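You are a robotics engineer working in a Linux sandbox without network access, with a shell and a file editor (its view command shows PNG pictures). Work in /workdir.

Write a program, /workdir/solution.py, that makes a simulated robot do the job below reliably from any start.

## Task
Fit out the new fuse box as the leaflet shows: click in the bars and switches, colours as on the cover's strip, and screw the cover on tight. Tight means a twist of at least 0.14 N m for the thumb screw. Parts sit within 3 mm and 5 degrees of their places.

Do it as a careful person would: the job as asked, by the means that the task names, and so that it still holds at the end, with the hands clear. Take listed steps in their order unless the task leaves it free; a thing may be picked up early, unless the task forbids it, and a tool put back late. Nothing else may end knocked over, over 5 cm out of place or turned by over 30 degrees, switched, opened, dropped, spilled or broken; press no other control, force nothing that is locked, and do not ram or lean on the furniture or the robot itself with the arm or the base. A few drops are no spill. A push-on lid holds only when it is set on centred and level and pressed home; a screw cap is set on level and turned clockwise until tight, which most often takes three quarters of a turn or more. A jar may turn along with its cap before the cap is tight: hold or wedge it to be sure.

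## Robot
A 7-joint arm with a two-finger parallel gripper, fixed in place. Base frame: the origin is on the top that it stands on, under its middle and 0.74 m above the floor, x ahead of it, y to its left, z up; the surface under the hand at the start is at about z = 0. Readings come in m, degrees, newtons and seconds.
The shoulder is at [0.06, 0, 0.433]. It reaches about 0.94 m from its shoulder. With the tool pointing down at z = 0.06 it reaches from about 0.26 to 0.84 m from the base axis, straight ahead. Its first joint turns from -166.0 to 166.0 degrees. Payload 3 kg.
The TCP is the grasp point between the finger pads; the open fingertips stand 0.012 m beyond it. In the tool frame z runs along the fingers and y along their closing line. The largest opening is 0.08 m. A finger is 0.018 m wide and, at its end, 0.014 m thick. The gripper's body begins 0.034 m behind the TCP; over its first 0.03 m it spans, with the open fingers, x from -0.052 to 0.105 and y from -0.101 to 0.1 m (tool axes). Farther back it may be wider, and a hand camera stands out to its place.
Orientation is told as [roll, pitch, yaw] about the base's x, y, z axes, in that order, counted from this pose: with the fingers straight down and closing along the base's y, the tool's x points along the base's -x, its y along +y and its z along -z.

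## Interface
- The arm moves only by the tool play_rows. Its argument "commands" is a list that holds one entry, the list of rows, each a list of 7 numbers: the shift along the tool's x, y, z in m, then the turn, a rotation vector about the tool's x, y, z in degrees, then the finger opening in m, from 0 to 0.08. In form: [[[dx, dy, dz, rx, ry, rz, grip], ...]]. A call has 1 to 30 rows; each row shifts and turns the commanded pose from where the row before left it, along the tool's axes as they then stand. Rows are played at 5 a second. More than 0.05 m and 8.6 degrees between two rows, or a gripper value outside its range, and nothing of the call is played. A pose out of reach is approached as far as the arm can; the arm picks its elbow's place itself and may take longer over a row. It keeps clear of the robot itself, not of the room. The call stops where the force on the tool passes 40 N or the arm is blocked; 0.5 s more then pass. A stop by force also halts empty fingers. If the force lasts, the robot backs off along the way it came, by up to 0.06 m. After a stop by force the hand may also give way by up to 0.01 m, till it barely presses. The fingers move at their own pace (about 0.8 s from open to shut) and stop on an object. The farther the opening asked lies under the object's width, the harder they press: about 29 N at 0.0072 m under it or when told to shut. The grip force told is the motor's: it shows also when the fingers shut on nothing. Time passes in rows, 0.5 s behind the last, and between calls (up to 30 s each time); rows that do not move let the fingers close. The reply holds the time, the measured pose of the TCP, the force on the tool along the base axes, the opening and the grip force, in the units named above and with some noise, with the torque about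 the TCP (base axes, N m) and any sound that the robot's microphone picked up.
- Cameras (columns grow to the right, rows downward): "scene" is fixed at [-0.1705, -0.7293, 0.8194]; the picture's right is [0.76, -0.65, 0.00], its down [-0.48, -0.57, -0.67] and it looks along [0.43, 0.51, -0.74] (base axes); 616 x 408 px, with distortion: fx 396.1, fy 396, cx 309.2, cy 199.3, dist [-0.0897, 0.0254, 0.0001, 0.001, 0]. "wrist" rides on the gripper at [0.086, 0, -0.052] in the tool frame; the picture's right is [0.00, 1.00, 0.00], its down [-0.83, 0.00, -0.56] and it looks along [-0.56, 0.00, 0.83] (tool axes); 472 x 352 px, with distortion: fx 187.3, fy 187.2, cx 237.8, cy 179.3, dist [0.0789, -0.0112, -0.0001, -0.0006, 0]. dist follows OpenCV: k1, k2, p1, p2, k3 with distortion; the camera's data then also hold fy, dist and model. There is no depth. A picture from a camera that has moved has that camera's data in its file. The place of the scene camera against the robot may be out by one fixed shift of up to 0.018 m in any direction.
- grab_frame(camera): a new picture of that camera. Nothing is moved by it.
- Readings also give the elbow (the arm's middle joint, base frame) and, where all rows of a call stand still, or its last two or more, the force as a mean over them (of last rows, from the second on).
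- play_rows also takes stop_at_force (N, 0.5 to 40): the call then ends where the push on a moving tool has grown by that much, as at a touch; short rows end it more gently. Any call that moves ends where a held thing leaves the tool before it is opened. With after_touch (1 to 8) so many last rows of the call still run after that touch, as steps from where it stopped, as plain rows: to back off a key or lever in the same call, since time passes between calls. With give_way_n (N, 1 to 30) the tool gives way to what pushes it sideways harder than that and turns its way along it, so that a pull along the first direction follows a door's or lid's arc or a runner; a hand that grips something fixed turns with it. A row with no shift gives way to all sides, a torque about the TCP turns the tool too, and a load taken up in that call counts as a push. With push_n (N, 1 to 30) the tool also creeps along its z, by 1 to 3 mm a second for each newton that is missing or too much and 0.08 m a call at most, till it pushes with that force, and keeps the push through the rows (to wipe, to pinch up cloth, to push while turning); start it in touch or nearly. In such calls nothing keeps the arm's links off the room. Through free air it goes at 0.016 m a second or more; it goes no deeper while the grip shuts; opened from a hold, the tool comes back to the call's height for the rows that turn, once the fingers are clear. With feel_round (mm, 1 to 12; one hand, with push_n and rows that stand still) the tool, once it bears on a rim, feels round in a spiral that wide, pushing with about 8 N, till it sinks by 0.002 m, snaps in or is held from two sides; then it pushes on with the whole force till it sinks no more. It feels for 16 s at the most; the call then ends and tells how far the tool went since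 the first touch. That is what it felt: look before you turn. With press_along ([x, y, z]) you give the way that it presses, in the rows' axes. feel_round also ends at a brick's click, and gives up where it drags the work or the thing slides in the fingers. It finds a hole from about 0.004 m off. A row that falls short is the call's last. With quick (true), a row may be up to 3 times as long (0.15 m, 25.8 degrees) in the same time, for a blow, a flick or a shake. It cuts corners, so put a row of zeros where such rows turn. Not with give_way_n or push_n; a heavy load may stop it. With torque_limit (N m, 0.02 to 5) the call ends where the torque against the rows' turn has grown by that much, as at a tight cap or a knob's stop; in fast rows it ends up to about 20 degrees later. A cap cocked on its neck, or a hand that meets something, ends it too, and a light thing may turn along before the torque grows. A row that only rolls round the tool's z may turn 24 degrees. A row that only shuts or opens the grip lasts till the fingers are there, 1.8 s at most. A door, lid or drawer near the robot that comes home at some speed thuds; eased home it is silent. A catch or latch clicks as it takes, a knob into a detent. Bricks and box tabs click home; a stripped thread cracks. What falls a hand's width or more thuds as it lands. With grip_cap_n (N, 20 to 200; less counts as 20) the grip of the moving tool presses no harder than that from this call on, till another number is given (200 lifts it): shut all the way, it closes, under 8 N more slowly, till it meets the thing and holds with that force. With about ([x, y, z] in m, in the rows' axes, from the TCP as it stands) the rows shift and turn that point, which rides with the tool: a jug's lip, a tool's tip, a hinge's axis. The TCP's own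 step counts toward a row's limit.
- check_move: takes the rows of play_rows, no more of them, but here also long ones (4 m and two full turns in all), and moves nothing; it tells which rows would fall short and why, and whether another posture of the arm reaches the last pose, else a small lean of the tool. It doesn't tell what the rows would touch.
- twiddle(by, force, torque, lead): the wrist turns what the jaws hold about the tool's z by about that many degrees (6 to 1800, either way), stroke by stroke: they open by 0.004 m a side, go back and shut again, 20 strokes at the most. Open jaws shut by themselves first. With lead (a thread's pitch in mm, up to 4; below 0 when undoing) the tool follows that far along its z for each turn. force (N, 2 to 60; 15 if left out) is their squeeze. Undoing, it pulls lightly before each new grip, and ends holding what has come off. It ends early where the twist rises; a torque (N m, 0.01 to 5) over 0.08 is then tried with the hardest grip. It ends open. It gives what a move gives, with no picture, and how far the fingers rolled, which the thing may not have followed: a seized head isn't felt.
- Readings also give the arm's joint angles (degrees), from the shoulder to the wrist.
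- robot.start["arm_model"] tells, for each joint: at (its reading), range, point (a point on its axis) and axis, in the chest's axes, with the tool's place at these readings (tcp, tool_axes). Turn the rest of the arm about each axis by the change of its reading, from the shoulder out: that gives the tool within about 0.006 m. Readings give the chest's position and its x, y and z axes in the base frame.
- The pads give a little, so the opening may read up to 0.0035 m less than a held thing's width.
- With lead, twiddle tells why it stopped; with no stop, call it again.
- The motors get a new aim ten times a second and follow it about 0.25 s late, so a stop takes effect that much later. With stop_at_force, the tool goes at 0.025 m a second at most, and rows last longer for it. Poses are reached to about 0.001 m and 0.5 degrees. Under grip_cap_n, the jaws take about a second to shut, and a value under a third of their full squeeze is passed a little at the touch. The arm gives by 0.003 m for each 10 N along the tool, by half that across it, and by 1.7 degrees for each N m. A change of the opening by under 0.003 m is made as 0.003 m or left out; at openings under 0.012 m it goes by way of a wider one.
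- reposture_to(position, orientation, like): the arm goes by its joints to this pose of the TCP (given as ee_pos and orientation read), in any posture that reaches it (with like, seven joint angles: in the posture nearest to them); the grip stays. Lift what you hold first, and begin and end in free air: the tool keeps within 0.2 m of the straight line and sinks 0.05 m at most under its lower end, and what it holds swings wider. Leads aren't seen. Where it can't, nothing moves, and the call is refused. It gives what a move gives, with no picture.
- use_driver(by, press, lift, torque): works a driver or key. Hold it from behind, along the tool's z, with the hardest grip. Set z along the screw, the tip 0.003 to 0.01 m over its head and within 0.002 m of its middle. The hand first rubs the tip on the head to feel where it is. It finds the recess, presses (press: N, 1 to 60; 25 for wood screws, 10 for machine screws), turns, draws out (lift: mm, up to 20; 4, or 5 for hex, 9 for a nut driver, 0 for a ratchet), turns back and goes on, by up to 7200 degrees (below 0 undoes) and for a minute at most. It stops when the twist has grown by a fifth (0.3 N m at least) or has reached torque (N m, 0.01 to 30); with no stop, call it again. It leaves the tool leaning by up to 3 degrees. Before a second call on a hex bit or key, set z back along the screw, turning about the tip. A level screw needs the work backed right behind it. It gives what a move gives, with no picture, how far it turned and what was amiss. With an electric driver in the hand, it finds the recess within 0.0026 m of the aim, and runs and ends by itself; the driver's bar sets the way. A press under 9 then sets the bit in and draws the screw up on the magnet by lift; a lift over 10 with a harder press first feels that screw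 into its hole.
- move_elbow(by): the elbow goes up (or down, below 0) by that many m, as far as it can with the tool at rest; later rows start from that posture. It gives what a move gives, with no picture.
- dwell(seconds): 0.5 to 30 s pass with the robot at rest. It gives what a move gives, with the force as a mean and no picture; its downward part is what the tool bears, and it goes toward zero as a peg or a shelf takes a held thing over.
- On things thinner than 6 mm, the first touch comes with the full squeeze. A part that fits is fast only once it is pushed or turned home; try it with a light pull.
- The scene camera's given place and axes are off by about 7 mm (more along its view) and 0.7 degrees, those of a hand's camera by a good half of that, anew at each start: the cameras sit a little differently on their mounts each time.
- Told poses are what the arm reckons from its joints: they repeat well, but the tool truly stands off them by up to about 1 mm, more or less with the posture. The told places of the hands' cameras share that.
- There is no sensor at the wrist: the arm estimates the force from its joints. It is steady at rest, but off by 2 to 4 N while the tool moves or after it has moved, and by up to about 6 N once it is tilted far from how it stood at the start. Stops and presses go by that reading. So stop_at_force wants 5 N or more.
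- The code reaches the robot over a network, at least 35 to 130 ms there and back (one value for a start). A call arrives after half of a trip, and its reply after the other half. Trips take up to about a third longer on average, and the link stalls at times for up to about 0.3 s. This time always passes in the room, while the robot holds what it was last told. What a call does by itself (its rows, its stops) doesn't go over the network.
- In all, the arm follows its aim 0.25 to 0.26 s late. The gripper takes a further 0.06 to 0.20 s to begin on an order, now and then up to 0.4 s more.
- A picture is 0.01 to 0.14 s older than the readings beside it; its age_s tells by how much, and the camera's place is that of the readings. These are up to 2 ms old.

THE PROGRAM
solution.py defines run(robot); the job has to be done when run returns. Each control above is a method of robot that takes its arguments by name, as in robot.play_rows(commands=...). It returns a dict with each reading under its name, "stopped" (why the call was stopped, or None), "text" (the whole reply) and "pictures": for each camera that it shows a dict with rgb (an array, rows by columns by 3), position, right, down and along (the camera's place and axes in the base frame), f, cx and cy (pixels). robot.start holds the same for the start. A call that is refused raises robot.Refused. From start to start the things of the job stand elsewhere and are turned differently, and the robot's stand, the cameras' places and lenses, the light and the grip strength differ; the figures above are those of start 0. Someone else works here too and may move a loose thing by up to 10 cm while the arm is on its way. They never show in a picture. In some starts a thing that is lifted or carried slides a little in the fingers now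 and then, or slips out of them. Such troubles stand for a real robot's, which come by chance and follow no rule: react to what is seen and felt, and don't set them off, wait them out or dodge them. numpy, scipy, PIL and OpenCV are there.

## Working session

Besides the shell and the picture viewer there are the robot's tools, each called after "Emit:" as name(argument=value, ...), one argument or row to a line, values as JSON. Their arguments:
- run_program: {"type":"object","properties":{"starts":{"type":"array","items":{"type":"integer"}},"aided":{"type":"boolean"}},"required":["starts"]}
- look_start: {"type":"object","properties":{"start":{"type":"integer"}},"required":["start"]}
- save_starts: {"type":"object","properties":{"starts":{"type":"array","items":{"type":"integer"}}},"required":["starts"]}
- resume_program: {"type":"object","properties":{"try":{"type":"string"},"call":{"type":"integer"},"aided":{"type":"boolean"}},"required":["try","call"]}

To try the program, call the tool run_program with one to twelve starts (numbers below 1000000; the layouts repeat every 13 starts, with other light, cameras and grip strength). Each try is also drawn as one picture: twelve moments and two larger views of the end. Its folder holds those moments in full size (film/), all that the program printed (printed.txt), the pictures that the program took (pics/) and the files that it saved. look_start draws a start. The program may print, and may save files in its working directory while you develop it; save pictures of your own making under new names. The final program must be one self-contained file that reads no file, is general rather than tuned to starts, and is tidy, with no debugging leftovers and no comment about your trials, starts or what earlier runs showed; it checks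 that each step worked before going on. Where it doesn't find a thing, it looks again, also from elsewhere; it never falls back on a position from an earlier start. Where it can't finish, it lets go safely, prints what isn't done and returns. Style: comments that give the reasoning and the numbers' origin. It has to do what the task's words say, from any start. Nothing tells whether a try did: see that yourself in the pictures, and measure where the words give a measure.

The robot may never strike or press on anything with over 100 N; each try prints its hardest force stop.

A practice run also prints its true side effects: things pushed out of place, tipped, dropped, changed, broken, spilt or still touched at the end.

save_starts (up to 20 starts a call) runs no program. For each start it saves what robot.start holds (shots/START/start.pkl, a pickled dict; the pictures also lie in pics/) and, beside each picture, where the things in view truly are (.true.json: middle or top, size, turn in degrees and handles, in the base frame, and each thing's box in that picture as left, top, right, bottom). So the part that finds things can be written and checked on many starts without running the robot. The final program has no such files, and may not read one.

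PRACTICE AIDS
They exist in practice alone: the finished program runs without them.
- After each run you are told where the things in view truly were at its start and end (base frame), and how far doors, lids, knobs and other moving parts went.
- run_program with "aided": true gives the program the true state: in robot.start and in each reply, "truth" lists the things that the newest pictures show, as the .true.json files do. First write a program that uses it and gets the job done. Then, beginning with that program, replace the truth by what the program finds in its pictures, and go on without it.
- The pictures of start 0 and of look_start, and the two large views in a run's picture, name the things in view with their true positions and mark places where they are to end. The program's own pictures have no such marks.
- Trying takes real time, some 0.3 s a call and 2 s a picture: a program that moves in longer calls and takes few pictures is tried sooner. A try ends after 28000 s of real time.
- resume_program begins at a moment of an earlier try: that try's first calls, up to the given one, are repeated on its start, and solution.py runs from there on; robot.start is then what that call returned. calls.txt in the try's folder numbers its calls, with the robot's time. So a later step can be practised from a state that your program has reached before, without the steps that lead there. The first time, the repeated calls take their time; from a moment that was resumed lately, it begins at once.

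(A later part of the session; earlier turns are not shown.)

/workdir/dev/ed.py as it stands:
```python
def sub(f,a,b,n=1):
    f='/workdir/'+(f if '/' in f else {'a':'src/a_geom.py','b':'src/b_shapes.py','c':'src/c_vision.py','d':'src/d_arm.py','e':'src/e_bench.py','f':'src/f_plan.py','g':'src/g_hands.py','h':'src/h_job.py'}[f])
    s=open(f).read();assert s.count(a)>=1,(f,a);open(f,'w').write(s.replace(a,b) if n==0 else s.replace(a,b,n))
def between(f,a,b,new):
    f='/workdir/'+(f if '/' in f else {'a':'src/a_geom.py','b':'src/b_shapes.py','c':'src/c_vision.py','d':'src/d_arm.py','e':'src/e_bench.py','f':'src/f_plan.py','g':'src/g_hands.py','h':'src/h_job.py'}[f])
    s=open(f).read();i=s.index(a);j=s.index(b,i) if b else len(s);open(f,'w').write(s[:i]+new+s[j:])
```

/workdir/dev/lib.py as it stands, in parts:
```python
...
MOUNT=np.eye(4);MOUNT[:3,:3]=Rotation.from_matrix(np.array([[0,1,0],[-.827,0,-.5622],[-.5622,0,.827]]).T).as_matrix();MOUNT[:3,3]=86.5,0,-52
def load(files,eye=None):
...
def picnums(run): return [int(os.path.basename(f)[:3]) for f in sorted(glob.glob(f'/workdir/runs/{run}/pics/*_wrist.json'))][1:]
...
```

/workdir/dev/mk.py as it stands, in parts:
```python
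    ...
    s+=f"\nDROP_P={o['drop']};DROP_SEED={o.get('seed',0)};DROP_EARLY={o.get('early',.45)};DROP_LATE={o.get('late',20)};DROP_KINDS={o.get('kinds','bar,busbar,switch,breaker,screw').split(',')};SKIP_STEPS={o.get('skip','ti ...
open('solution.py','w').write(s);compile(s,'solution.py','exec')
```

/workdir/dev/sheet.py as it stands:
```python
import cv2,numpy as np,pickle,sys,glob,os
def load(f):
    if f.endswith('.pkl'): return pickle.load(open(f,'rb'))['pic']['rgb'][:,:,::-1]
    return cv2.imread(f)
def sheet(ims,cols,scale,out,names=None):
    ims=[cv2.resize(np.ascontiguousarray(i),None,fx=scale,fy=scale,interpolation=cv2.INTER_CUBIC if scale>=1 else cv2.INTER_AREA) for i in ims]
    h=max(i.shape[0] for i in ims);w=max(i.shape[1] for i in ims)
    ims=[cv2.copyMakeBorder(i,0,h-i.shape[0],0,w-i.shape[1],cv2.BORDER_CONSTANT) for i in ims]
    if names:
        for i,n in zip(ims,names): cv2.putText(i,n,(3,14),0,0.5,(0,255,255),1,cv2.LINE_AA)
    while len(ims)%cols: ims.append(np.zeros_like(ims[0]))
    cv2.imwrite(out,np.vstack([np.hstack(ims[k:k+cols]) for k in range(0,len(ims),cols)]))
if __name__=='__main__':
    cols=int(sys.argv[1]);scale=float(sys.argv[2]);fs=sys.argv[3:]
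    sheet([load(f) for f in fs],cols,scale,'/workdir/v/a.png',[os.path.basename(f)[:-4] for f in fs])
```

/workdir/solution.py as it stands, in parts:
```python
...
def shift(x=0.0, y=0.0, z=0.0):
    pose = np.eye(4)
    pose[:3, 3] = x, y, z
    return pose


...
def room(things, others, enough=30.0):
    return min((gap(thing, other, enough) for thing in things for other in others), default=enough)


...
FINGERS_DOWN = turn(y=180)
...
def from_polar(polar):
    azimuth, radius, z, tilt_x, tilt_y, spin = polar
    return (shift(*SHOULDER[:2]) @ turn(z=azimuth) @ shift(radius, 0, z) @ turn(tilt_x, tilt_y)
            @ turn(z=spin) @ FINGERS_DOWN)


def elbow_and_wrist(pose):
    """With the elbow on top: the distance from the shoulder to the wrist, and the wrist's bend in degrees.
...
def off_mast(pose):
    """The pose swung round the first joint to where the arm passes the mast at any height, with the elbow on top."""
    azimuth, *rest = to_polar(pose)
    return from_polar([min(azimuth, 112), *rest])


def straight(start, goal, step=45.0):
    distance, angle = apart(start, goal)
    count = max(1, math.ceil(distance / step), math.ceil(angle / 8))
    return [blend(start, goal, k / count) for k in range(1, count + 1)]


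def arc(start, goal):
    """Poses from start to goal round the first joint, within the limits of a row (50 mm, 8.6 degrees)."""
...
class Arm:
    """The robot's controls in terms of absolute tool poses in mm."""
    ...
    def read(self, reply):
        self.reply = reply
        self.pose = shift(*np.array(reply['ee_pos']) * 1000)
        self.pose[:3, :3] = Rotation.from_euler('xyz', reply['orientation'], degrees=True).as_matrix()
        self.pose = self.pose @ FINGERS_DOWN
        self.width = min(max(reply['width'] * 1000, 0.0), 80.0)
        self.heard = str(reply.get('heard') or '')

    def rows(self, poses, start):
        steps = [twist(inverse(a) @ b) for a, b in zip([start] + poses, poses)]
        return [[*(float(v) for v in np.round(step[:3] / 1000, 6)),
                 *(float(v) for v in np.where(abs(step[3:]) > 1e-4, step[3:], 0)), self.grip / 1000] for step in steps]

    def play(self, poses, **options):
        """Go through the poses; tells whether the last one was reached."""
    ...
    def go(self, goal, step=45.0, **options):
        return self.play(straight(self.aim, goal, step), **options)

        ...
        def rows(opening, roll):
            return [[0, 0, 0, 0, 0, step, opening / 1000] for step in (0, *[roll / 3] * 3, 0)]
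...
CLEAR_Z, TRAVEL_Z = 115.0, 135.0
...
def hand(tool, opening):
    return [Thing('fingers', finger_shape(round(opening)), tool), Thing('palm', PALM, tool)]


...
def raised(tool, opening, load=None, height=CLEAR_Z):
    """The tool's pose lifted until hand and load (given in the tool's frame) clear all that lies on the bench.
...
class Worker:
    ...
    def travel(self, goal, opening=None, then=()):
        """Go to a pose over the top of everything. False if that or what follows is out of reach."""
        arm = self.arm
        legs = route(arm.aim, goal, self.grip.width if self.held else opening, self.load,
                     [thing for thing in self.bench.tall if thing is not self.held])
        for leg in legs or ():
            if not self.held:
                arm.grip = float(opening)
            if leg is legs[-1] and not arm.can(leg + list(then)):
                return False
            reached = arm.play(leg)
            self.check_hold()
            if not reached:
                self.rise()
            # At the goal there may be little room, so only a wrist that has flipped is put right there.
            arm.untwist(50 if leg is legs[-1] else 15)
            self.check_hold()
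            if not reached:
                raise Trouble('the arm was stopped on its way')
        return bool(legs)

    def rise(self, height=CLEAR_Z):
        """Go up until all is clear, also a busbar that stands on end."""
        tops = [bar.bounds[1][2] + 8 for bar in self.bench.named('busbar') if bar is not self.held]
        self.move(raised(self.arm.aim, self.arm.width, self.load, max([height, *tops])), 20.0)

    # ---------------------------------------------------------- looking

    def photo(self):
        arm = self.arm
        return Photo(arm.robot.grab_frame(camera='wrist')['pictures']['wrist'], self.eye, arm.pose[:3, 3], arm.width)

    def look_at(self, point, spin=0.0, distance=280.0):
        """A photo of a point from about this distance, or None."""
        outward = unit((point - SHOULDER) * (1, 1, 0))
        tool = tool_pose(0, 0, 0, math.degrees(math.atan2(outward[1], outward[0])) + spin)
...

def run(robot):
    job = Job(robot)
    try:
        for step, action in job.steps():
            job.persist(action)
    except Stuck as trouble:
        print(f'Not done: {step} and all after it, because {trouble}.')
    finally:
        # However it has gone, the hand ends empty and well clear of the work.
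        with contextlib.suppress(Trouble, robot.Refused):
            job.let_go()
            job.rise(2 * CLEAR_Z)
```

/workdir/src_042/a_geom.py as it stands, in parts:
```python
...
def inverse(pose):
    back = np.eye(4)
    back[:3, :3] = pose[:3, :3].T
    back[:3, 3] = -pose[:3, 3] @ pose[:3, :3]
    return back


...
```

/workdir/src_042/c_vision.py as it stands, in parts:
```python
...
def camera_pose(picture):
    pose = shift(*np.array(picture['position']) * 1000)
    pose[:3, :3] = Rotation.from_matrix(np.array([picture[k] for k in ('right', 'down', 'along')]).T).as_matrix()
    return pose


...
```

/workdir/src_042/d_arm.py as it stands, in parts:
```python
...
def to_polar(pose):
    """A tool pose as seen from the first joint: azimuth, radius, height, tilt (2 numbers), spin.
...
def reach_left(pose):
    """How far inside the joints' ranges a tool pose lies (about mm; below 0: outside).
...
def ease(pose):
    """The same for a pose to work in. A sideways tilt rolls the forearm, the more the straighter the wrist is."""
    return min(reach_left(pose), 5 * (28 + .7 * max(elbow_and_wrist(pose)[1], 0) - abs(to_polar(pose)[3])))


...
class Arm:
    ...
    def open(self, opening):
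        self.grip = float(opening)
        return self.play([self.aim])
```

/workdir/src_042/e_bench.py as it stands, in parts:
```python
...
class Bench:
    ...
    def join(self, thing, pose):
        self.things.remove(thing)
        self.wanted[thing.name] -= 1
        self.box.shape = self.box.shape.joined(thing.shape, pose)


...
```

View /workdir/runs/042_start88/film.png

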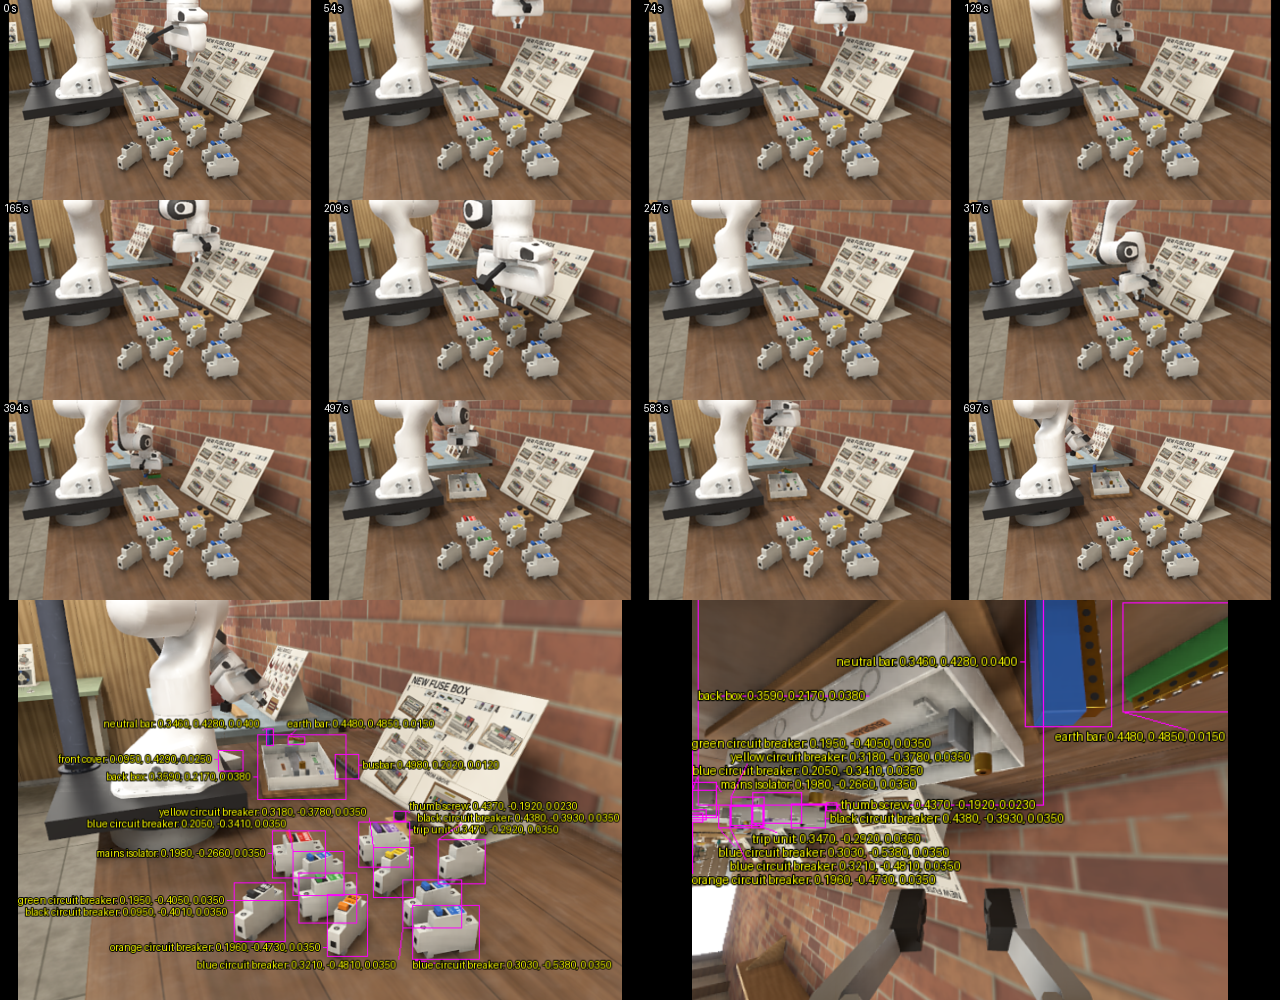

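View /workdir/runs/042_start86/film.png

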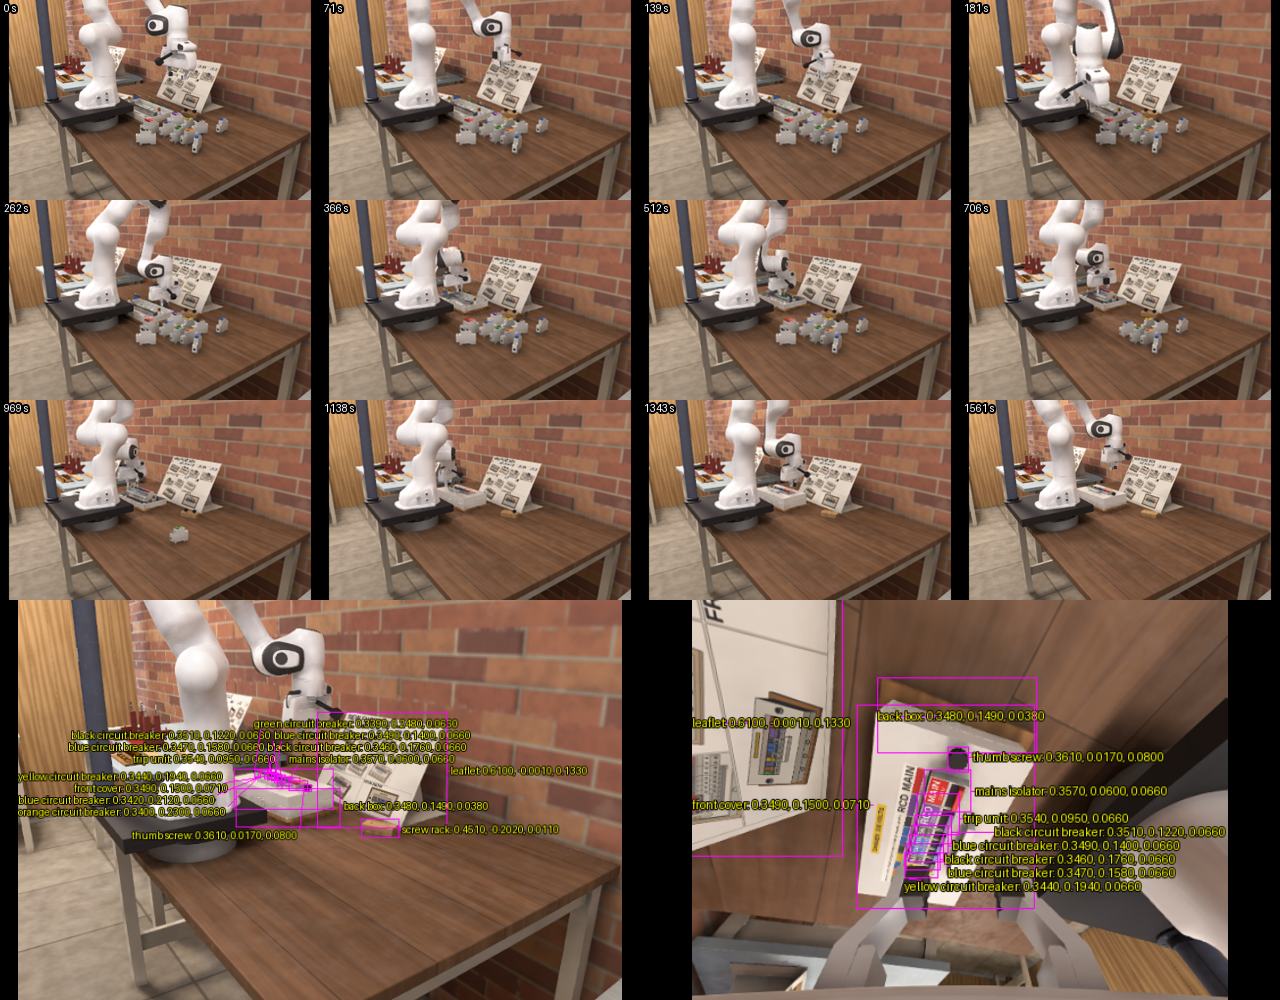

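```bash
cd /workdir; sed -n 330,420p runs/042_start88/calls.txt | awk '{printf "%s:%s:%s ", $1,$2,substr($4,1,5)}'; echo; cat dev/cs.py; cat > dev/t67.py <<'EOF'
from lib import *
run=sys.argv[1];j0=json.load(open(f'/workdir/runs/{run}/pics/000_wrist.json'))
for n in picnums(run):
    if n>=int(sys.argv[2]):
        j=json.load(open(f'/workdir/runs/{run}/pics/{n:03d}_wrist.json'));T=camera_pose(j)@inverse(MOUNT);print(n,T[:3,3].round(),to_polar(T).round(),round(reach_left(T)),round(ease(T)))
EOF
cd dev; python t67.py 042_start88 230
```

```text
330:596.3:play_ 331:597.3:play_ 332:598.1:play_ 333:600.4:play_ 334:601.2:play_ 335:602.5:play_ 336:604.1:play_ 337:607.0:play_ 338:608.8:play_ 339:608.8:check 340:610.6:play_ 341:610.6:grab_ 342:612.5:play_ 343:613.3:play_ 344:617.1:play_ 345:620.0:play_ 346:621.7:repos 347:622.5:repos 348:622.5:check 349:624.2:play_ 350:624.3:grab_ 351:625.2:play_ 352:631.6:play_ 353:633.2:play_ 354:635.0:play_ 355:636.8:repos 356:641.6:play_ 357:642.5:repos 358:642.5:check 359:643.7:play_ 360:644.5:repos 361:644.6:grab_ 362:645.5:play_ 363:652.0:play_ 364:653.4:play_ 365:655.0:play_ 366:655.7:play_ 367:658.2:play_ 368:659.0:play_ 369:659.8:play_ 370:661.3:play_ 371:662.0:play_ 372:662.9:play_ 373:664.3:play_ 374:665.0:play_ 375:665.8:play_ 376:667.3:play_ 377:668.0:play_ 378:668.9:play_ 379:670.3:play_ 380:671.0:play_ 381:671.9:play_ 382:673.3:play_ 383:674.1:play_ 384:674.9:play_ 385:676.3:play_ 386:677.1:play_ 387:677.9:play_ 388:679.3:play_ 389:680.1:play_ 390:680.9:play_ 391:682.4:play_ 392:683.2:play_ 393:684.0:play_ 394:685.4:play_ 395:686.2:play_ 396:687.0:play_ 397:688.4:play_ 398:689.2:play_ 399:690.0:play_ 400:691.4:play_ 401:692.3:play_ 402:693.1:play_ 403:694.5:play_ 404:695.3:play_ 405:696.1:play_ 406:696.9:play_ 
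"""cs.py RUN n1 n2 ... -> v/a.png contact sheet of pics"""
import sys,cv2,numpy as np,json
run=sys.argv[1];ims=[]
for n in sys.argv[2:]:
    im=cv2.imread(f'/workdir/runs/{run}/pics/{int(n):03d}_wrist.png');j=json.load(open(f'/workdir/runs/{run}/pics/{int(n):03d}_wrist.json'))
    cv2.putText(im,f"{n} {[round(v*1000) for v in j['position']]}",(4,16),0,.5,(0,255,255),1);ims.append(im)
c=3
while len(ims)%c: ims.append(ims[0]*0)
cv2.imwrite('/workdir/v/a.png',np.vstack([np.hstack(ims[i:i+c]) for i in range(0,len(ims),c)]))
232 [421. 278. 127.] [ 38. 455. 127.  -0.   0.  52.] 138 138
240 [421. 428. 130.] [ 50. 560. 130.   0.   0.   5.] 173 173
251 [282.  94. 130.] [ 23. 241. 130.   9.  18. -28.] 24 24
266 [336. 166. 290.] [ 31. 322. 290.  -0.  -0.   0.] 29 29
273 [421. 428. 127.] [ 50. 560. 127.  -1.   5.   5.] 194 194
286 [401. 431. 200.] [ 52. 549. 200.  -0.   0.  -0.] 191 191
293 [407. 418. 159.] [ 50. 543. 159.   0.   0.  61.] 175 175
299 [412. 432. 158.] [ 51. 557. 158.  -0.  -0. 150.] 103 103
305 [403. 428. 127.] [ 51. 549. 127.   0.   0. 173.] 59 59
314 [402. 459. 129.] [ 53. 572. 129.  -0.  -0.  68.] 174 174
324 [450. 366. 127.] [ 43. 535. 127.  -0.   0.  42.] 163 163
333 [450. 484. 150.] [ 51. 622. 150.  -0.  -0. -34.] 156 156
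343 [438. 278. 127.] [ 36. 469. 127.   0.   0.  41.] 142 142
358 [319. 177. 290.] [ 34. 314. 290.  -0.  -0.   0.] 22 22
365 [441. 287. 127.] [ 37. 477. 127.   0.  -0.  41.] 143 143
378 [321. 191. 289.] [ 36. 324. 289.   0.  -0.  -0.] 32 32
388 [387. 485. 130.] [ 56. 585. 130. -41.  19.  65.] 231 159
399 [337. 436. 189.] [ 58. 516. 189. -44.   7. -99.] 25 25
```

```bash
cd /workdir; python dev/cs.py 042_start88 343 358 365 378 388 399; tail -15 runs/042_start88/calls.txt | tr '\n' ' '; grep -c grab runs/042_start88/calls.txt; grep grab runs/042_start88/calls.txt | tail -8
```

```text
392 683.2 s play_rows 393 684.0 s play_rows 394 685.4 s play_rows 395 686.2 s play_rows 396 687.0 s play_rows 397 688.4 s play_rows 398 689.2 s play_rows 399 690.0 s play_rows 400 691.4 s play_rows 401 692.3 s play_rows 402 693.1 s play_rows 403 694.5 s play_rows 404 695.3 s play_rows 405 696.1 s play_rows 406 696.9 s play_rows 53
289 529.5 s grab_frame
298 544.2 s grab_frame
307 559.8 s grab_frame
322 580.3 s grab_frame
328 590.5 s grab_frame
341 610.6 s grab_frame
350 624.3 s grab_frame
361 644.6 s grab_frame
```

View /workdir/v/a.png

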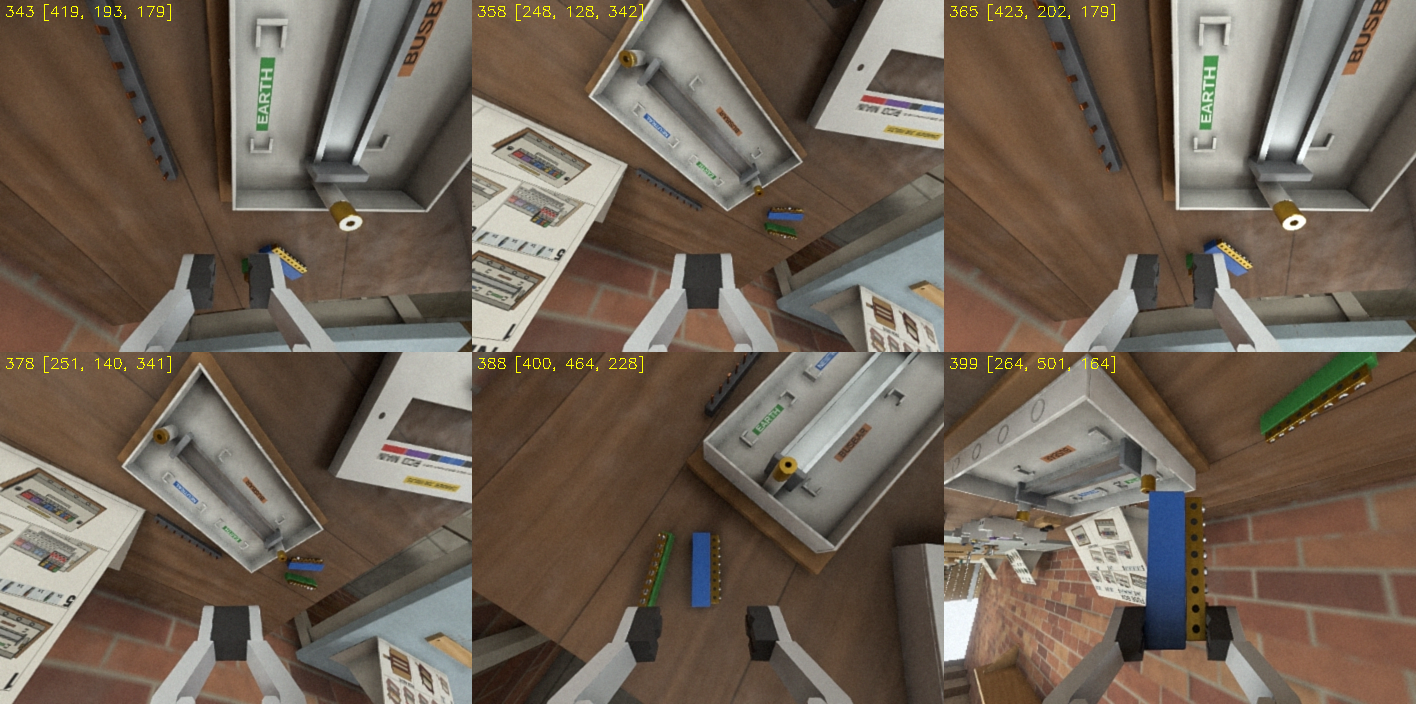

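```bash
cd /workdir; python - <<'EOF'
s=open('src_042/final_solution.txt').read()
s+='''

def run(robot):
    np.set_printoptions(precision=1,suppress=True)
    arm=Arm(robot);arm.grip=43.
    print(to_polar(arm.pose),arm.reply['joint angles'],reach_left(arm.pose),elbow_and_wrist(arm.pose),arm.reply['text'][:500])
    def chk(name,poses):
        print(name,robot.check_move(commands=[arm.rows(poses,arm.aim)])['text'][:420])
    chk('up',straight(arm.aim,shift(z=60)@arm.aim,20))
    p=to_polar(arm.pose)
    goal=from_polar([p[0],np.clip(p[1],420,600),300,0,0,np.clip(p[5],-60,150)])
    chk('upright',arc(arm.aim,goal))
    ang=lambda T:Rotation.from_matrix((T@FINGERS_DOWN)[:3,:3]).as_euler('xyz',degrees=True).tolist()
    try:
        like=np.array(arm.reply['joint angles']);like[::2]+=((p[0],0,0,-p[5])-like[::2])*min(1,40/arm.twisted)
        arm.read(robot.reposture_to(position=(arm.aim[:3,3]/1000).tolist(),orientation=ang(arm.aim),like=like.tolist()));print('untwist ok',arm.reply['joint angles'])
    except robot.Refused as e: print('REF',e)
    r=arm.go(shift(z=60)@arm.aim,20.);print('up',r,to_polar(arm.pose),arm.reply['joint angles'],arm.reply['text'][:400])
    try:
        arm.read(robot.reposture_to(position=(goal[:3,3]/1000).tolist(),orientation=ang(goal),like=[p[0],10,0,140,0,40,-np.clip(p[5],-60,150)]));print('escape',to_polar(arm.pose),arm.reply['joint angles'],arm.reply['text'][:300])
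    except robot.Refused as e: print('REF',e)
'''
open('solution.py','w').write(s)
EOF
```

```text
(no output)
```

Emit:
resume_program(
  try="042_start88",
  call=369,
)

```text
start 88: the program ran to its end; ended at 664 s after 5 calls; force stops 1, the hardest at 40 N; side effects: none; picture: runs/043_start88/film.png
truly, at the start (base frame, m): back box middle [0.271, -0.038, 0.038], turned -95.0 degrees; front cover middle [0.181, 0.336, 0.025], turned -66.0 degrees; busbar middle [0.437, -0.069, 0.012], turned -74.0 degrees; earth bar middle [0.449, 0.126, 0.015], turned -68.0 degrees; neutral bar middle [0.421, 0.277, 0.015], turned -91.0 degrees; mains isolator middle [0.198, -0.266, 0.035], turned -98.0 degrees; trip unit middle [0.347, -0.292, 0.035], turned -100.0 degrees; black circuit breaker middle [0.438, -0.393, 0.035], turned -85.0 degrees; blue circuit breaker middle [0.205, -0.341, 0.035], turned -79.0 degrees; blue circuit breaker middle [0.303, -0.538, 0.035], turned -99.0 degrees; black circuit breaker middle [0.095, -0.401, 0.035], turned -55.0 degrees; yellow circuit breaker middle [0.318, -0.378, 0.035], turned -65.0 degrees; blue circuit breaker middle [0.321, -0.481, 0.035], turned -91.0 degrees; orange circuit breaker middle [0.196, -0.473, 0.035], turned -51.0 degrees; green circuit breaker middle [0.195, -0.405, 0.035], turned -92.0 degrees; thumb screw middle [0.437, -0.192, 0.023], turned -91.0 degrees
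truly, at the end (base frame, m): back box middle [0.359, 0.217, 0.038], turned -102.0 degrees; front cover middle [0.095, 0.429, 0.025], turned -66.0 degrees; busbar middle [0.498, 0.202, 0.012], turned -95.0 degrees; earth bar middle [0.448, 0.485, 0.015], turned -73.0 degrees; neutral bar middle [0.346, 0.428, 0.04], turned 48.0 degrees; mains isolator middle [0.198, -0.266, 0.035], turned -98.0 degrees; trip unit middle [0.347, -0.292, 0.035], turned -100.0 degrees; black circuit breaker middle [0.438, -0.393, 0.035], turned -85.0 degrees; blue circuit breaker middle [0.205, -0.341, 0.035], turned -79.0 degrees; blue circuit breaker middle [0.303, -0.538, 0.035], turned -99.0 degrees; black circuit breaker middle [0.095, -0.401, 0.035], turned -55.0 degrees; yellow circuit breaker middle [0.318, -0.378, 0.035], turned -65.0 degrees; blue circuit breaker middle [0.321, -0.481, 0.035], turned -91.0 degrees; orange circuit breaker middle [0.196, -0.473, 0.035], turned -51.0 degrees; green circuit breaker middle [0.195, -0.405, 0.035], turned -92.0 degrees; thumb screw middle [0.437, -0.192, 0.023], turned -91.0 degrees
[ 57.3 461.4 170.7 -44.3   7.2 -99.7] [132.0, 47.4, -58.2, 133.6, 0.0, 41.3, 118.1] 24.5403807698234 (431.5909142448887, 41.28705899745617) clock: 659.8
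ee_pos: [0.309, 0.3884, 0.1707]
orientation: [0.5, -44.9, -42.6]
ft_force: [1.3, 0.9, -0.1]
mean force: [1.36, 0.92, -0.1]
ft_torque: [0.17, 0.37, -0.26]
width: 0.0263
grasp_force: 0.0
joint angles: [132.0, 47.4, -58.2, 133.6, 0.0, 41.3, 118.1]
elbow: [-0.063, 0.2421, 0.615]
joints allow a turn about the tool's z of: [0.0, -360.0]
chest position: [-0.0001, -0.0001, 0.4329]
chest axes: [[1.0, 0.0, 0.0], [0.0, 1.0, 0.0], [0.0, 0.0, 1.0]]
stops so far: 1, the hardest at 40 N
up would fall short: row 1, 2, 3 (row 1: the arm would meet the robot's body; short by 0.01 m and 0.0 degrees; another posture of the arm reaches the last pose)
upright every row is in reach
REF it found no way there; nothing moved
up False [ 57.3 461.1 180.8 -44.3   7.2 -99.7] [132.4, 45.5, -59.2, 134.0, -2.1, 42.1, 118.8] clock: 661.2
ee_pos: [0.3092, 0.388, 0.1808]
orientation: [0.5, -44.9, -42.6]
ft_force: [1.4, 0.7, -0.4]
ft_torque: [0.09, 0.32, -0.34]
width: 0.0433
grasp_force: 0.0
joint angles: [132.4, 45.5, -59.2, 134.0, -2.1, 42.1, 118.8]
elbow: [-0.06, 0.2361, 0.6242]
out of reach, approached as far as the arm can: row 1 (row 1: the arm would meet the robot's body; short by 0.01 m and 0.0 degrees)
joints al
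escape [ 57.3 461.4 300.2  -0.   -0.  -59.9] [64.9, -2.8, -7.6, 143.6, -0.7, 39.2, 60.4] clock: 664.1
ee_pos: [0.3093, 0.3882, 0.3002]
orientation: [0.0, 0.0, -2.6]
ft_force: [1.3, 0.6, 0.9]
ft_torque: [-0.03, 0.04, -0.01]
width: 0.0433
grasp_force: 0.1
joint angles: [64.9, -2.8, -7.6, 143.6, -0.7, 39.2, 60.4]
elbow: [0.098, 0.0548, 0.7531]
chest position: [-0.0001, -0.0001, 0.4329]
che
```

```bash
cd /workdir; cp src_042/final_solution.txt solution.py; cat > dev/e_.py <<'EOF'
from ed import *
sub('g',"""            if not reached:
                self.rise()
            # At the goal""","""            if not reached:
                hemmed_in = not arm.reply['stopped']
                self.rise()
                if hemmed_in:
                    self.straighten()
            # At the goal""")
sub('g',"""    # ---------------------------------------------------------- looking
""","""    def straighten(self):
        \"\"\"With the hand tilted far sideways the elbow can get up against the mast. Taking the tilt out swings it away.\"\"\"
        azimuth, radius, z, aside, _, spin = to_polar(self.arm.aim)
        for inward in (0, 60, 120) if abs(aside) > 10 else ():
            pose = off_mast(from_polar([azimuth, np.clip(radius - inward, 360, 650), z + 40, 0, 0, np.clip(spin, -70, 160)]))
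            way = arc(self.arm.aim, raised(pose, self.arm.width, self.load, TRAVEL_Z + 30))
            if all(room(hand(tool, self.arm.width), self.bench.tall, 4) > 2 for tool in way):
                self.arm.play(way)
                return

    # ---------------------------------------------------------- looking
""")
EOF
(cd dev; python e_.py); grep -hoE "^ *[0-9]+ +> play_ro.*limit at [0-9]+ N" runs/03[1-9]*/log.txt runs/04*/log.txt 2>/dev/null | wc -l;  for f in runs/03[1-9]*/log.txt runs/04*/log.txt; do grep -HE "limit at ([6-9][0-9]|1[0-9][0-9]) N" $f | sed -E 's/STOP stopped in/ /; s/the force on the tool passed its//; s/\(the read.*//' | cut -c6-210; done
```

```text
47
034_start68/log.txt: 196    > play_ro {} [355.2  27.2  40.8] F [1.8, -0.3, 1.9] w 3.2   row 1:  limit at 92 N 
038_start71/log.txt: 566    > play_ro {'push_n': 10} [ 287.1 -247.8   87.2] F [-1.3, -0.1, -0.3] w 54.6   row 3:  limit at 60 N 
041_start83/log.txt: 741      > play_ro {} [ 193.5 -285.7   40.2] F [8.0, -11.8, -32.1] w 12.9   row 1:  limit at 155 N 
```

```bash
cd /workdir; grep -B8 -A6 "limit at 92" runs/034_start68/log.txt | cut -c1-200; for f in runs/03[1-9]*/log.txt runs/04*/log.txt; do grep -HE "limit at (4[3-9]|5[0-9]) N" $f | sed -E 's/STOP stopped in/ /; s/the force on the tool passed its//; s/\(the read.*//' | cut -c6-170; done; cd dev; python t67.py 042_start90 0 | awk '{printf "%s ", $0; if (NR%2==0) print ""}' | sed -E 's/ +/ /g' | cut -c1-200 | tail -45
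```

```text
 185     untwist [-25.0, 18.2, 17.6, 145.8, 21.8, 25.7, -122.5] -> [-25.0, 18.2, 17.6, 145.8, 21.6, 25.7, -122.3]
 188     untwist [-38.7, 11.5, 36.0, 168.6, 52.2, 10.1, -149.2] -> [-49.2, 12.9, 44.3, 169.7, 43.9, 8.1, -143.3]
 189     photo
 189     refresh box True [(0.87, 238)] moved [-0.7  0.   0.  -0.   0.  -0.1]
 191     > play_ro {'stop_at_force': 9} [326.6 -17.7  41.6] F [1.4, -1.5, 0.9] w 17.3   
 192     shut 2.9
 192     grip [-119.7   83.8   41.4   24.1   -0.   178.4] w 2.9 q [-48.3, 42.9, 35.6, 162.2, 36.6, -15.8, -148.8]
 194    > play_ro {'stop_at_force': 30} [355.   29.   43.3] F [-1.0, 0.5, -6.7] w 2.9 STOP stopped in row 7: the force on the tool changed by as much as was asked; the commanded pose now lies on the r
 196    > play_ro {} [355.2  27.2  40.8] F [1.8, -0.3, 1.9] w 3.2 STOP stopped in row 1: the force on the tool passed its limit at 92 N (the readings are from after the stop); the c  
 197    find_again box@[280.1 -98.    1.8  -0.4  -0.4 -85.5]
 199     untwist [-48.2, -28.0, 44.1, 141.5, 36.5, 68.1, -119.3] -> [4.6, -20.2, -4.7, 143.5, 15.6, 58.8, -102.4]
 200     untwist [4.6, -20.2, -4.7, 143.5, 15.6, 58.8, -102.4] -> [10.0, -20.4, -9.9, 143.6, 13.5, 58.3, -100.8]
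 204     photo
 204     found box@[ 281.4 -102.1    0.    -0.     0.   -85.3]
 204   merit -54 box@[ 281.4 -102.1    0.    -0.     0.   -85.3]
031_start51/log.txt: 222    > play_ro {'push_n': 26} [432.2 253.8  89.8] F [-0.9, 2.2, -2.4] w 44.9   row 4:  limit at 46 N 
031_start52/log.txt: 354    > play_ro {'push_n': 26} [370.3  65.6  89.6] F [-0.4, 1.5, -0.4] w 44.9   row 3:  limit at 46 N 
031_start52/log.txt: 434    > play_ro {'push_n': 26} [372.3 129.9  89.3] F [-0.4, 2.0, 1.0] w 44.6   row 3:  limit at 46 N 
031_start56/log.txt: 291    > play_ro {'push_n': 26} [356.9   7.3  90. ] F [-1.0, 1.4, -3.0] w 44.9   row 3:  limit at 46 N 
031_start56/log.txt: 372    > play_ro {'push_n': 26} [368.8  87.9  90. ] F [-2.4, 1.1, 1.5] w 44.6   row 2:  limit at 45 N 
031_start57/log.txt: 362    > play_ro {'push_n': 26} [ 245.4 -369.1   90.1] F [1.9, -1.1, -2.9] w 44.8   row 3:  limit at 50 N 
031_start57/log.txt: 415    > play_ro {'push_n': 26} [ 250.9 -324.4   90.2] F [1.8, -0.8, 0.5] w 44.5   row 2:  limit at 44 N 
031_start57/log.txt: 636    > play_ro {'push_n': 30} [ 253.4 -305.7   86.8] F [1.6, 0.5, -0.2] w 44.8   row 7:  limit at 44 N 
031_start57/log.txt: 637    > play_ro {'push_n': 30} [ 253.5 -306.    86.7] F [1.3, 0.9, 1.4] w 44.5   row 8:  limit at 52 N 
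038_start71/log.txt: 374    > play_ro {'push_n': 10} [ 283.1 -337.    87.4] F [-0.7, 1.5, 2.5] w 54.7   row 3:  limit at 48 N 
102 [640. 323. 199.] [ 29. 664. 199. -0. -0. 46.] 224 224 107 [720. 303. 199.] [ 25. 726. 199. -0. 0. 46.] 142 142 
114 [168. 453. 200.] [ 77. 465. 200. -0. 0. 94.] 167 167 120 [578. 432. 200.] [ 40. 675. 200. 0. -0. 93.] 218 218 
126 [520. 35. 200.] [ 4. 461. 200. 0. 0. -0.] 162 162 134 [-67. 313. 200.] [112. 338. 200. -0. -0. 0.] 39 39 
145 [732. 236. 200.] [ 19. 712. 200. 0. -0. 0.] 172 172 152 [-43. 468. 200.] [102. 479. 200. -0. -0. 94.] 110 110 
159 [730. 36. 200.] [ 3. 671. 200. 0. 0. 0.] 224 224 165 [733. 397. 200.] [ 31. 781. 200. -0. -0. 93.] 34 34 
173 [-32. 327. 179.] [106. 340. 179. 0. -0. 0.] 43 43 180 [-19. 309. 180.] [104. 319. 180. 0. -0. 91.] 23 23 
187 [ 32. 426. 127.] [ 94. 427. 127. 0. 0. 96.] 129 129 196 [400. 312. 139.] [ 43. 462. 139. -0. -0. 141.] 121 121 
199 [401. 312. 49.] [ 42. 462. 49. -0. -0. 141.] 113 113 217 [198. 415. 127.] [ 72. 438. 127. -0. 0. -53.] 119 119 
226 [281. 303. 138.] [ 54. 375. 138. 0. -0. -50.] 88 88 229 [281. 304. 49.] [ 54. 376. 49. 0. -0. -50.] 80 80 
242 [371. 416. 128.] [ 53. 520. 128. 5. 2. -68.] 89 89 248 [371. 398. 141.] [ 52. 505. 141. 4. 4. -49.] 127 127 
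259 [336. 395. 127.] [ 55. 482. 127. 0. -0. -51.] 121 121 267 [328. 212. 145.] [ 38. 342. 145. -0. -0. -35.] 54 54 
271 [328. 213. 55.] [ 38. 343. 55. -0. -0. -34.] 68 68 282 [587. 215. 127.] [ 22. 569. 127. 0. -0. -38.] 148 148 
291 [428. 252. 174.] [ 34. 446. 174. -0. -0. -31.] 149 149 294 [429. 253. 113.] [ 34. 447. 113. -0. -0. -30.] 129 129 
305 [431. 253. 127.] [ 34. 449. 127. -0. -0. -30.] 134 134 311 [584. 318. 127.] [ 31. 613. 127. 0. 0. -41.] 142 142 
319 [392. 249. 173.] [ 37. 415. 173. -0. -0. -33.] 118 118 322 [393. 250. 112.] [ 37. 417. 112. -0. -0. -33.] 118 118 
333 [395. 251. 127.] [ 37. 418. 127. 0. -0. -33.] 125 125 339 [687. 109. 127.] [ 10. 636. 127. -0. 0. -3.] 198 198 
348 [366. 248. 173.] [ 39. 394. 173. 0. 0. -36.] 99 99 351 [365. 248. 112.] [ 39. 394. 112. 0. 0. -36.] 113 113 
361 [367. 249. 126.] [ 39. 395. 126. 0. 0. -35.] 111 111 368 [588. 87. 127.] [ 9. 535. 127. -0. 0. -28.] 163 163 
376 [348. 247. 174.] [ 41. 379. 174. -0. -0. -37.] 83 83 379 [348. 247. 112.] [ 41. 380. 112. 0. -0. -37.] 100 100 
389 [350. 248. 127.] [ 41. 382. 127. 0. -0. -37.] 97 97 395 [794. 193. 127.] [ 15. 759. 127. 0. 0. 16.] 64 64 
403 [330. 247. 174.] [ 42. 366. 174. -0. 0. -39.] 71 71 406 [328. 247. 113.] [ 43. 365. 113. 0. 0. -39.] 87 87 
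416 [331. 246. 127.] [ 42. 366. 127. 0. -0. -39.] 83 83 422 [682. 341. 126.] [ 29. 709. 126. 0. 0. -28.] 162 162 
430 [312. 245. 174.] [ 44. 352. 174. 0. -0. -40.] 56 56 434 [311. 245. 113.] [ 44. 351. 113. 0. -0. -41.] 73 73 
443 [313. 245. 127.] [ 44. 352. 127. 0. 0. -40.] 71 71 449 [642. 339. 128.] [ 30. 674. 128. -0. -0. -33.] 157 157 
457 [294. 244. 175.] [ 46. 338. 175. -0. -0. -42.] 42 42 461 [294. 244. 114.] [ 46. 339. 114. -0. -0. -42.] 62 62 
470 [297. 244. 128.] [ 46. 340. 128. -0. -0. -42.] 57 57 477 [812. 391. 170.] [ 27. 848. 170. -24. -44. -28.] 85 38 
488 [660. 360. 175.] [ 31. 700. 175. -23. -45. -27.] 47 27 499 [639. 343. 200.] [ 31. 673. 200. 0. 0. -0.] 224 224 
505 [668. 346. 194.] [ 30. 700. 194. -0. -0. 61.] 195 195 511 [682. 361. 195.] [ 30. 720. 195. 0. -0. 151.] 103 103 
517 [666. 362. 127.] [ 31. 706. 127. 0. 0. -45.] 134 134 526 [277. 242. 173.] [ 48. 325. 173. -0. 0. -44.] 31 31 
529 [276. 243. 112.] [ 48. 325. 112. -0. 0. -44.] 51 51 538 [277. 243. 126.] [ 48. 326. 126. 0. 0. -44.] 46 46 
544 [721. 318. 127.] [ 26. 734. 127. -0. -0. -34.] 114 114 553 [258. 241. 175.] [ 51. 312. 175. -0. -0. -47.] 18 18 
556 [259. 242. 113.] [ 51. 313. 113. -0. -0. -47.] 39 39 565 [260. 242. 127.] [ 50. 313. 127. 0. -0. -47.] 34 34 
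571 [700. 220. 127.] [ 19. 677. 127. -0. -0. -32.] 160 160 580 [239. 240. 174.] [ 53. 300. 174. -0. 0. -49.] 7 7 
583 [240. 240. 114.] [ 53. 300. 114. -0. 0. -49.] 28 28 592 [243. 240. 127.] [ 53. 302. 127. 0. -0. -49.] 24 24 
601 [-157. 296. 130.] [126. 368. 130. 13. 15. 138.] 15 15 616 [-11. 306. 290.] [103. 314. 290. 0. 0. 0.] 23 23 
622 [-18. 407. 127.] [101. 415. 127. 0. -0. 74.] 117 117 631 [-11. 308. 290.] [103. 316. 290. -0. 0. 0.] 25 25 
636 [-183. 411. 127.] [121. 477. 127. -0. -0. 55.] 37 37 650 [-77. 337. 290.] [112. 364. 290. -0. 0. 0.] 71 71 
657 [-67. 358. 127.] [109. 379. 127. 0. -0. 156.] 82 82 670 [-113. 427. 290.] [112. 460. 290. -0. 0. 0.] 72 72 
676 [-192. 431. 128.] [120. 499. 128. 0. 0. 55.] 39 39 687 [346. 200. 162.] [ 35. 349. 162. 0. 0. 148.] 57 57 
690 [345. 201. 115.] [ 35. 349. 115. 0. 0. 149.] 72 72 703 [526. 418. 127.] [ 42. 626. 127. 0. 0. -4.] 194 194 
711 [212. 241. 146.] [ 58. 285. 146. -0. 4. -39.] 11 11 714 [211. 239. 115.] [ 58. 283. 115. -0. -0. -39.] 11 11 
724 [211. 239. 127.] [ 58. 283. 127. -0. 2. -24.] 11 11 745 [211. 238. 128.] [ 58. 282. 128. 0. 2. 157.] 11 11 
751 [307. 215. 290.] [ 41. 328. 290. -0. -0. 0.] 36 36 757 [209. 242. 127.] [ 58. 284. 127. -0. 0. -25.] 8 8 
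809 [480. 437. 127.] [ 46. 606. 127. 0. -0. 20.] 185 185 817 [474. 256. 146.] [ 32. 486. 146. 0. -0. 0.] 153 153 
820 [475. 256. 114.] [ 32. 487. 114. 0. -0. 1.] 142 142 832 [474. 256. 127.] [ 32. 487. 127. -0. -0. 1.] 146 146 
```

View /workdir/runs/042_start90/film.png

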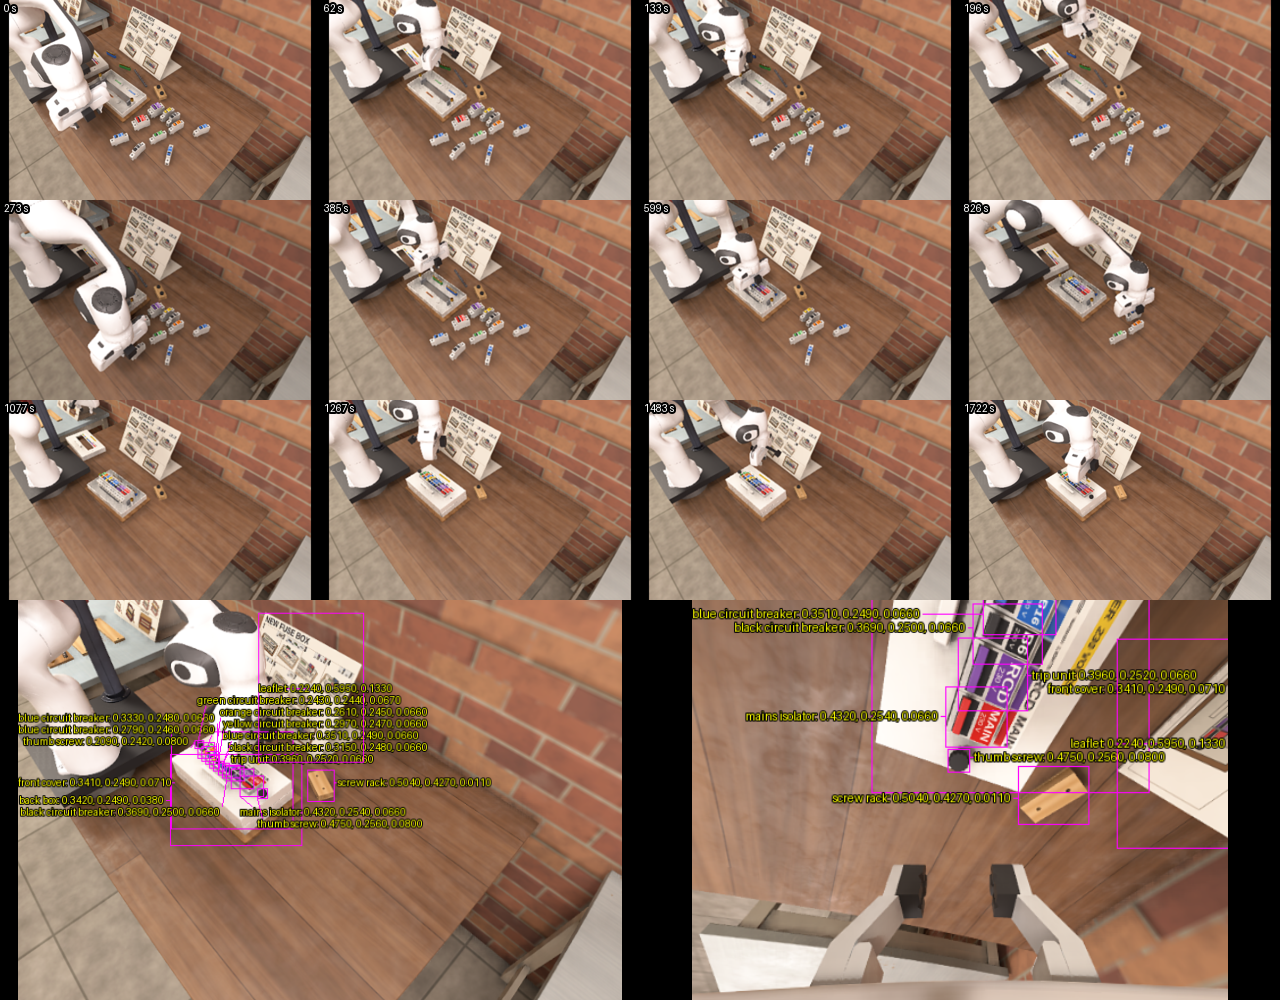

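```bash
cd /workdir; python dev/cs.py 042_start90 711 714 724 745 751 757; python - <<'EOF'
L=[l.split() for l in open('/workdir/runs/042_start90/calls.txt') if l[0].isdigit()]
g=[i for i,l in enumerate(L) if l[3]=='grab_frame']
i0=g[-11];print(len(L))
print(' '.join(f"{L[i][0]}:{L[i][3][:4]}:{float(L[i][1])-float(L[i-1][1]):.1f}" for i in range(i0,len(L))))
EOF
```

```text
818
653:grab:0.1 654:play:1.3 655:play:5.1 656:play:1.2 657:play:1.8 658:play:1.8 659:chec:0.2 660:play:1.6 661:grab:0.1 662:play:2.4 663:play:2.2 664:grab:0.1 665:play:2.4 666:play:0.8 667:play:13.5 668:play:1.5 669:play:1.0 670:play:0.9 671:chec:0.2 672:play:1.8 673:grab:0.2 674:play:6.7 675:play:0.8 676:play:1.3 677:play:0.8 678:repo:1.9 679:play:0.8 680:play:0.9 681:play:0.8 682:repo:1.8 683:play:1.2 684:play:1.2 685:play:0.8 686:repo:3.1 687:repo:6.0 688:repo:1.1 689:play:0.8 690:play:1.8 691:play:1.5 692:chec:0.2 693:play:1.6 694:grab:0.2 695:play:5.9 696:play:2.5 697:play:4.9 698:chec:0.1 699:play:1.5 700:grab:0.1 701:play:11.0 702:play:2.0 703:chec:0.2 704:play:2.1 705:grab:0.2 706:play:13.2 707:play:2.3 708:play:8.9 709:play:0.9 710:play:9.0 711:play:0.9 712:play:8.8 713:play:0.9 714:play:8.9 715:play:0.9 716:play:8.6 717:play:0.9 718:play:9.1 719:play:0.9 720:play:8.9 721:play:0.8 722:play:8.7 723:play:0.8 724:play:9.1 725:play:0.8 726:twid:6.4 727:play:2.3 728:twid:6.6 729:play:2.2 730:twid:6.5 731:play:2.2 732:twid:6.2 733:play:2.2 734:twid:6.5 735:play:2.2 736:twid:6.5 737:play:2.2 738:twid:6.2 739:play:2.2 740:twid:6.2 741:play:2.2 742:twid:6.6 743:play:2.3 744:twid:12.4 745:play:1.5 746:twid:13.3 747:play:1.0 748:play:2.7 749:repo:1.9 750:play:4.3 751:repo:1.4 752:chec:0.2 753:play:1.2 754:grab:0.2 755:play:1.3 756:play:5.1 757:play:1.0 758:play:1.7 759:play:1.8 760:chec:0.1 761:play:1.3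 762:grab:0.1 763:play:2.1 764:play:2.2 765:grab:0.2 766:play:4.5 767:play:0.9 768:play:0.9 769:play:0.8 770:play:0.9 771:play:6.3 772:play:1.1 773:play:1.0 774:play:0.9 775:chec:0.2 776:play:1.6 777:grab:0.2 778:play:4.5 779:play:2.3 780:play:9.4 781:play:0.9 782:play:8.4 783:play:1.0 784:play:8.5 785:play:0.8 786:play:9.2 787:play:0.9 788:play:8.6 789:play:0.9 790:play:9.2 791:play:0.9 792:play:8.6 793:play:0.9 794:play:8.9 795:play:0.8 796:play:8.9 797:play:0.9 798:twid:6.4 799:play:2.3 800:twid:6.1 801:play:2.2 802:twid:6.5 803:play:2.2 804:twid:6.2 805:play:2.2 806:twid:6.4 807:play:2.6 808:twid:6.4 809:play:2.3 810:twid:6.2 811:play:2.2 812:twid:6.5 813:play:2.2 814:twid:14.1 815:play:1.2 816:twid:11.8 817:play:1.0 818:play:1.9
```

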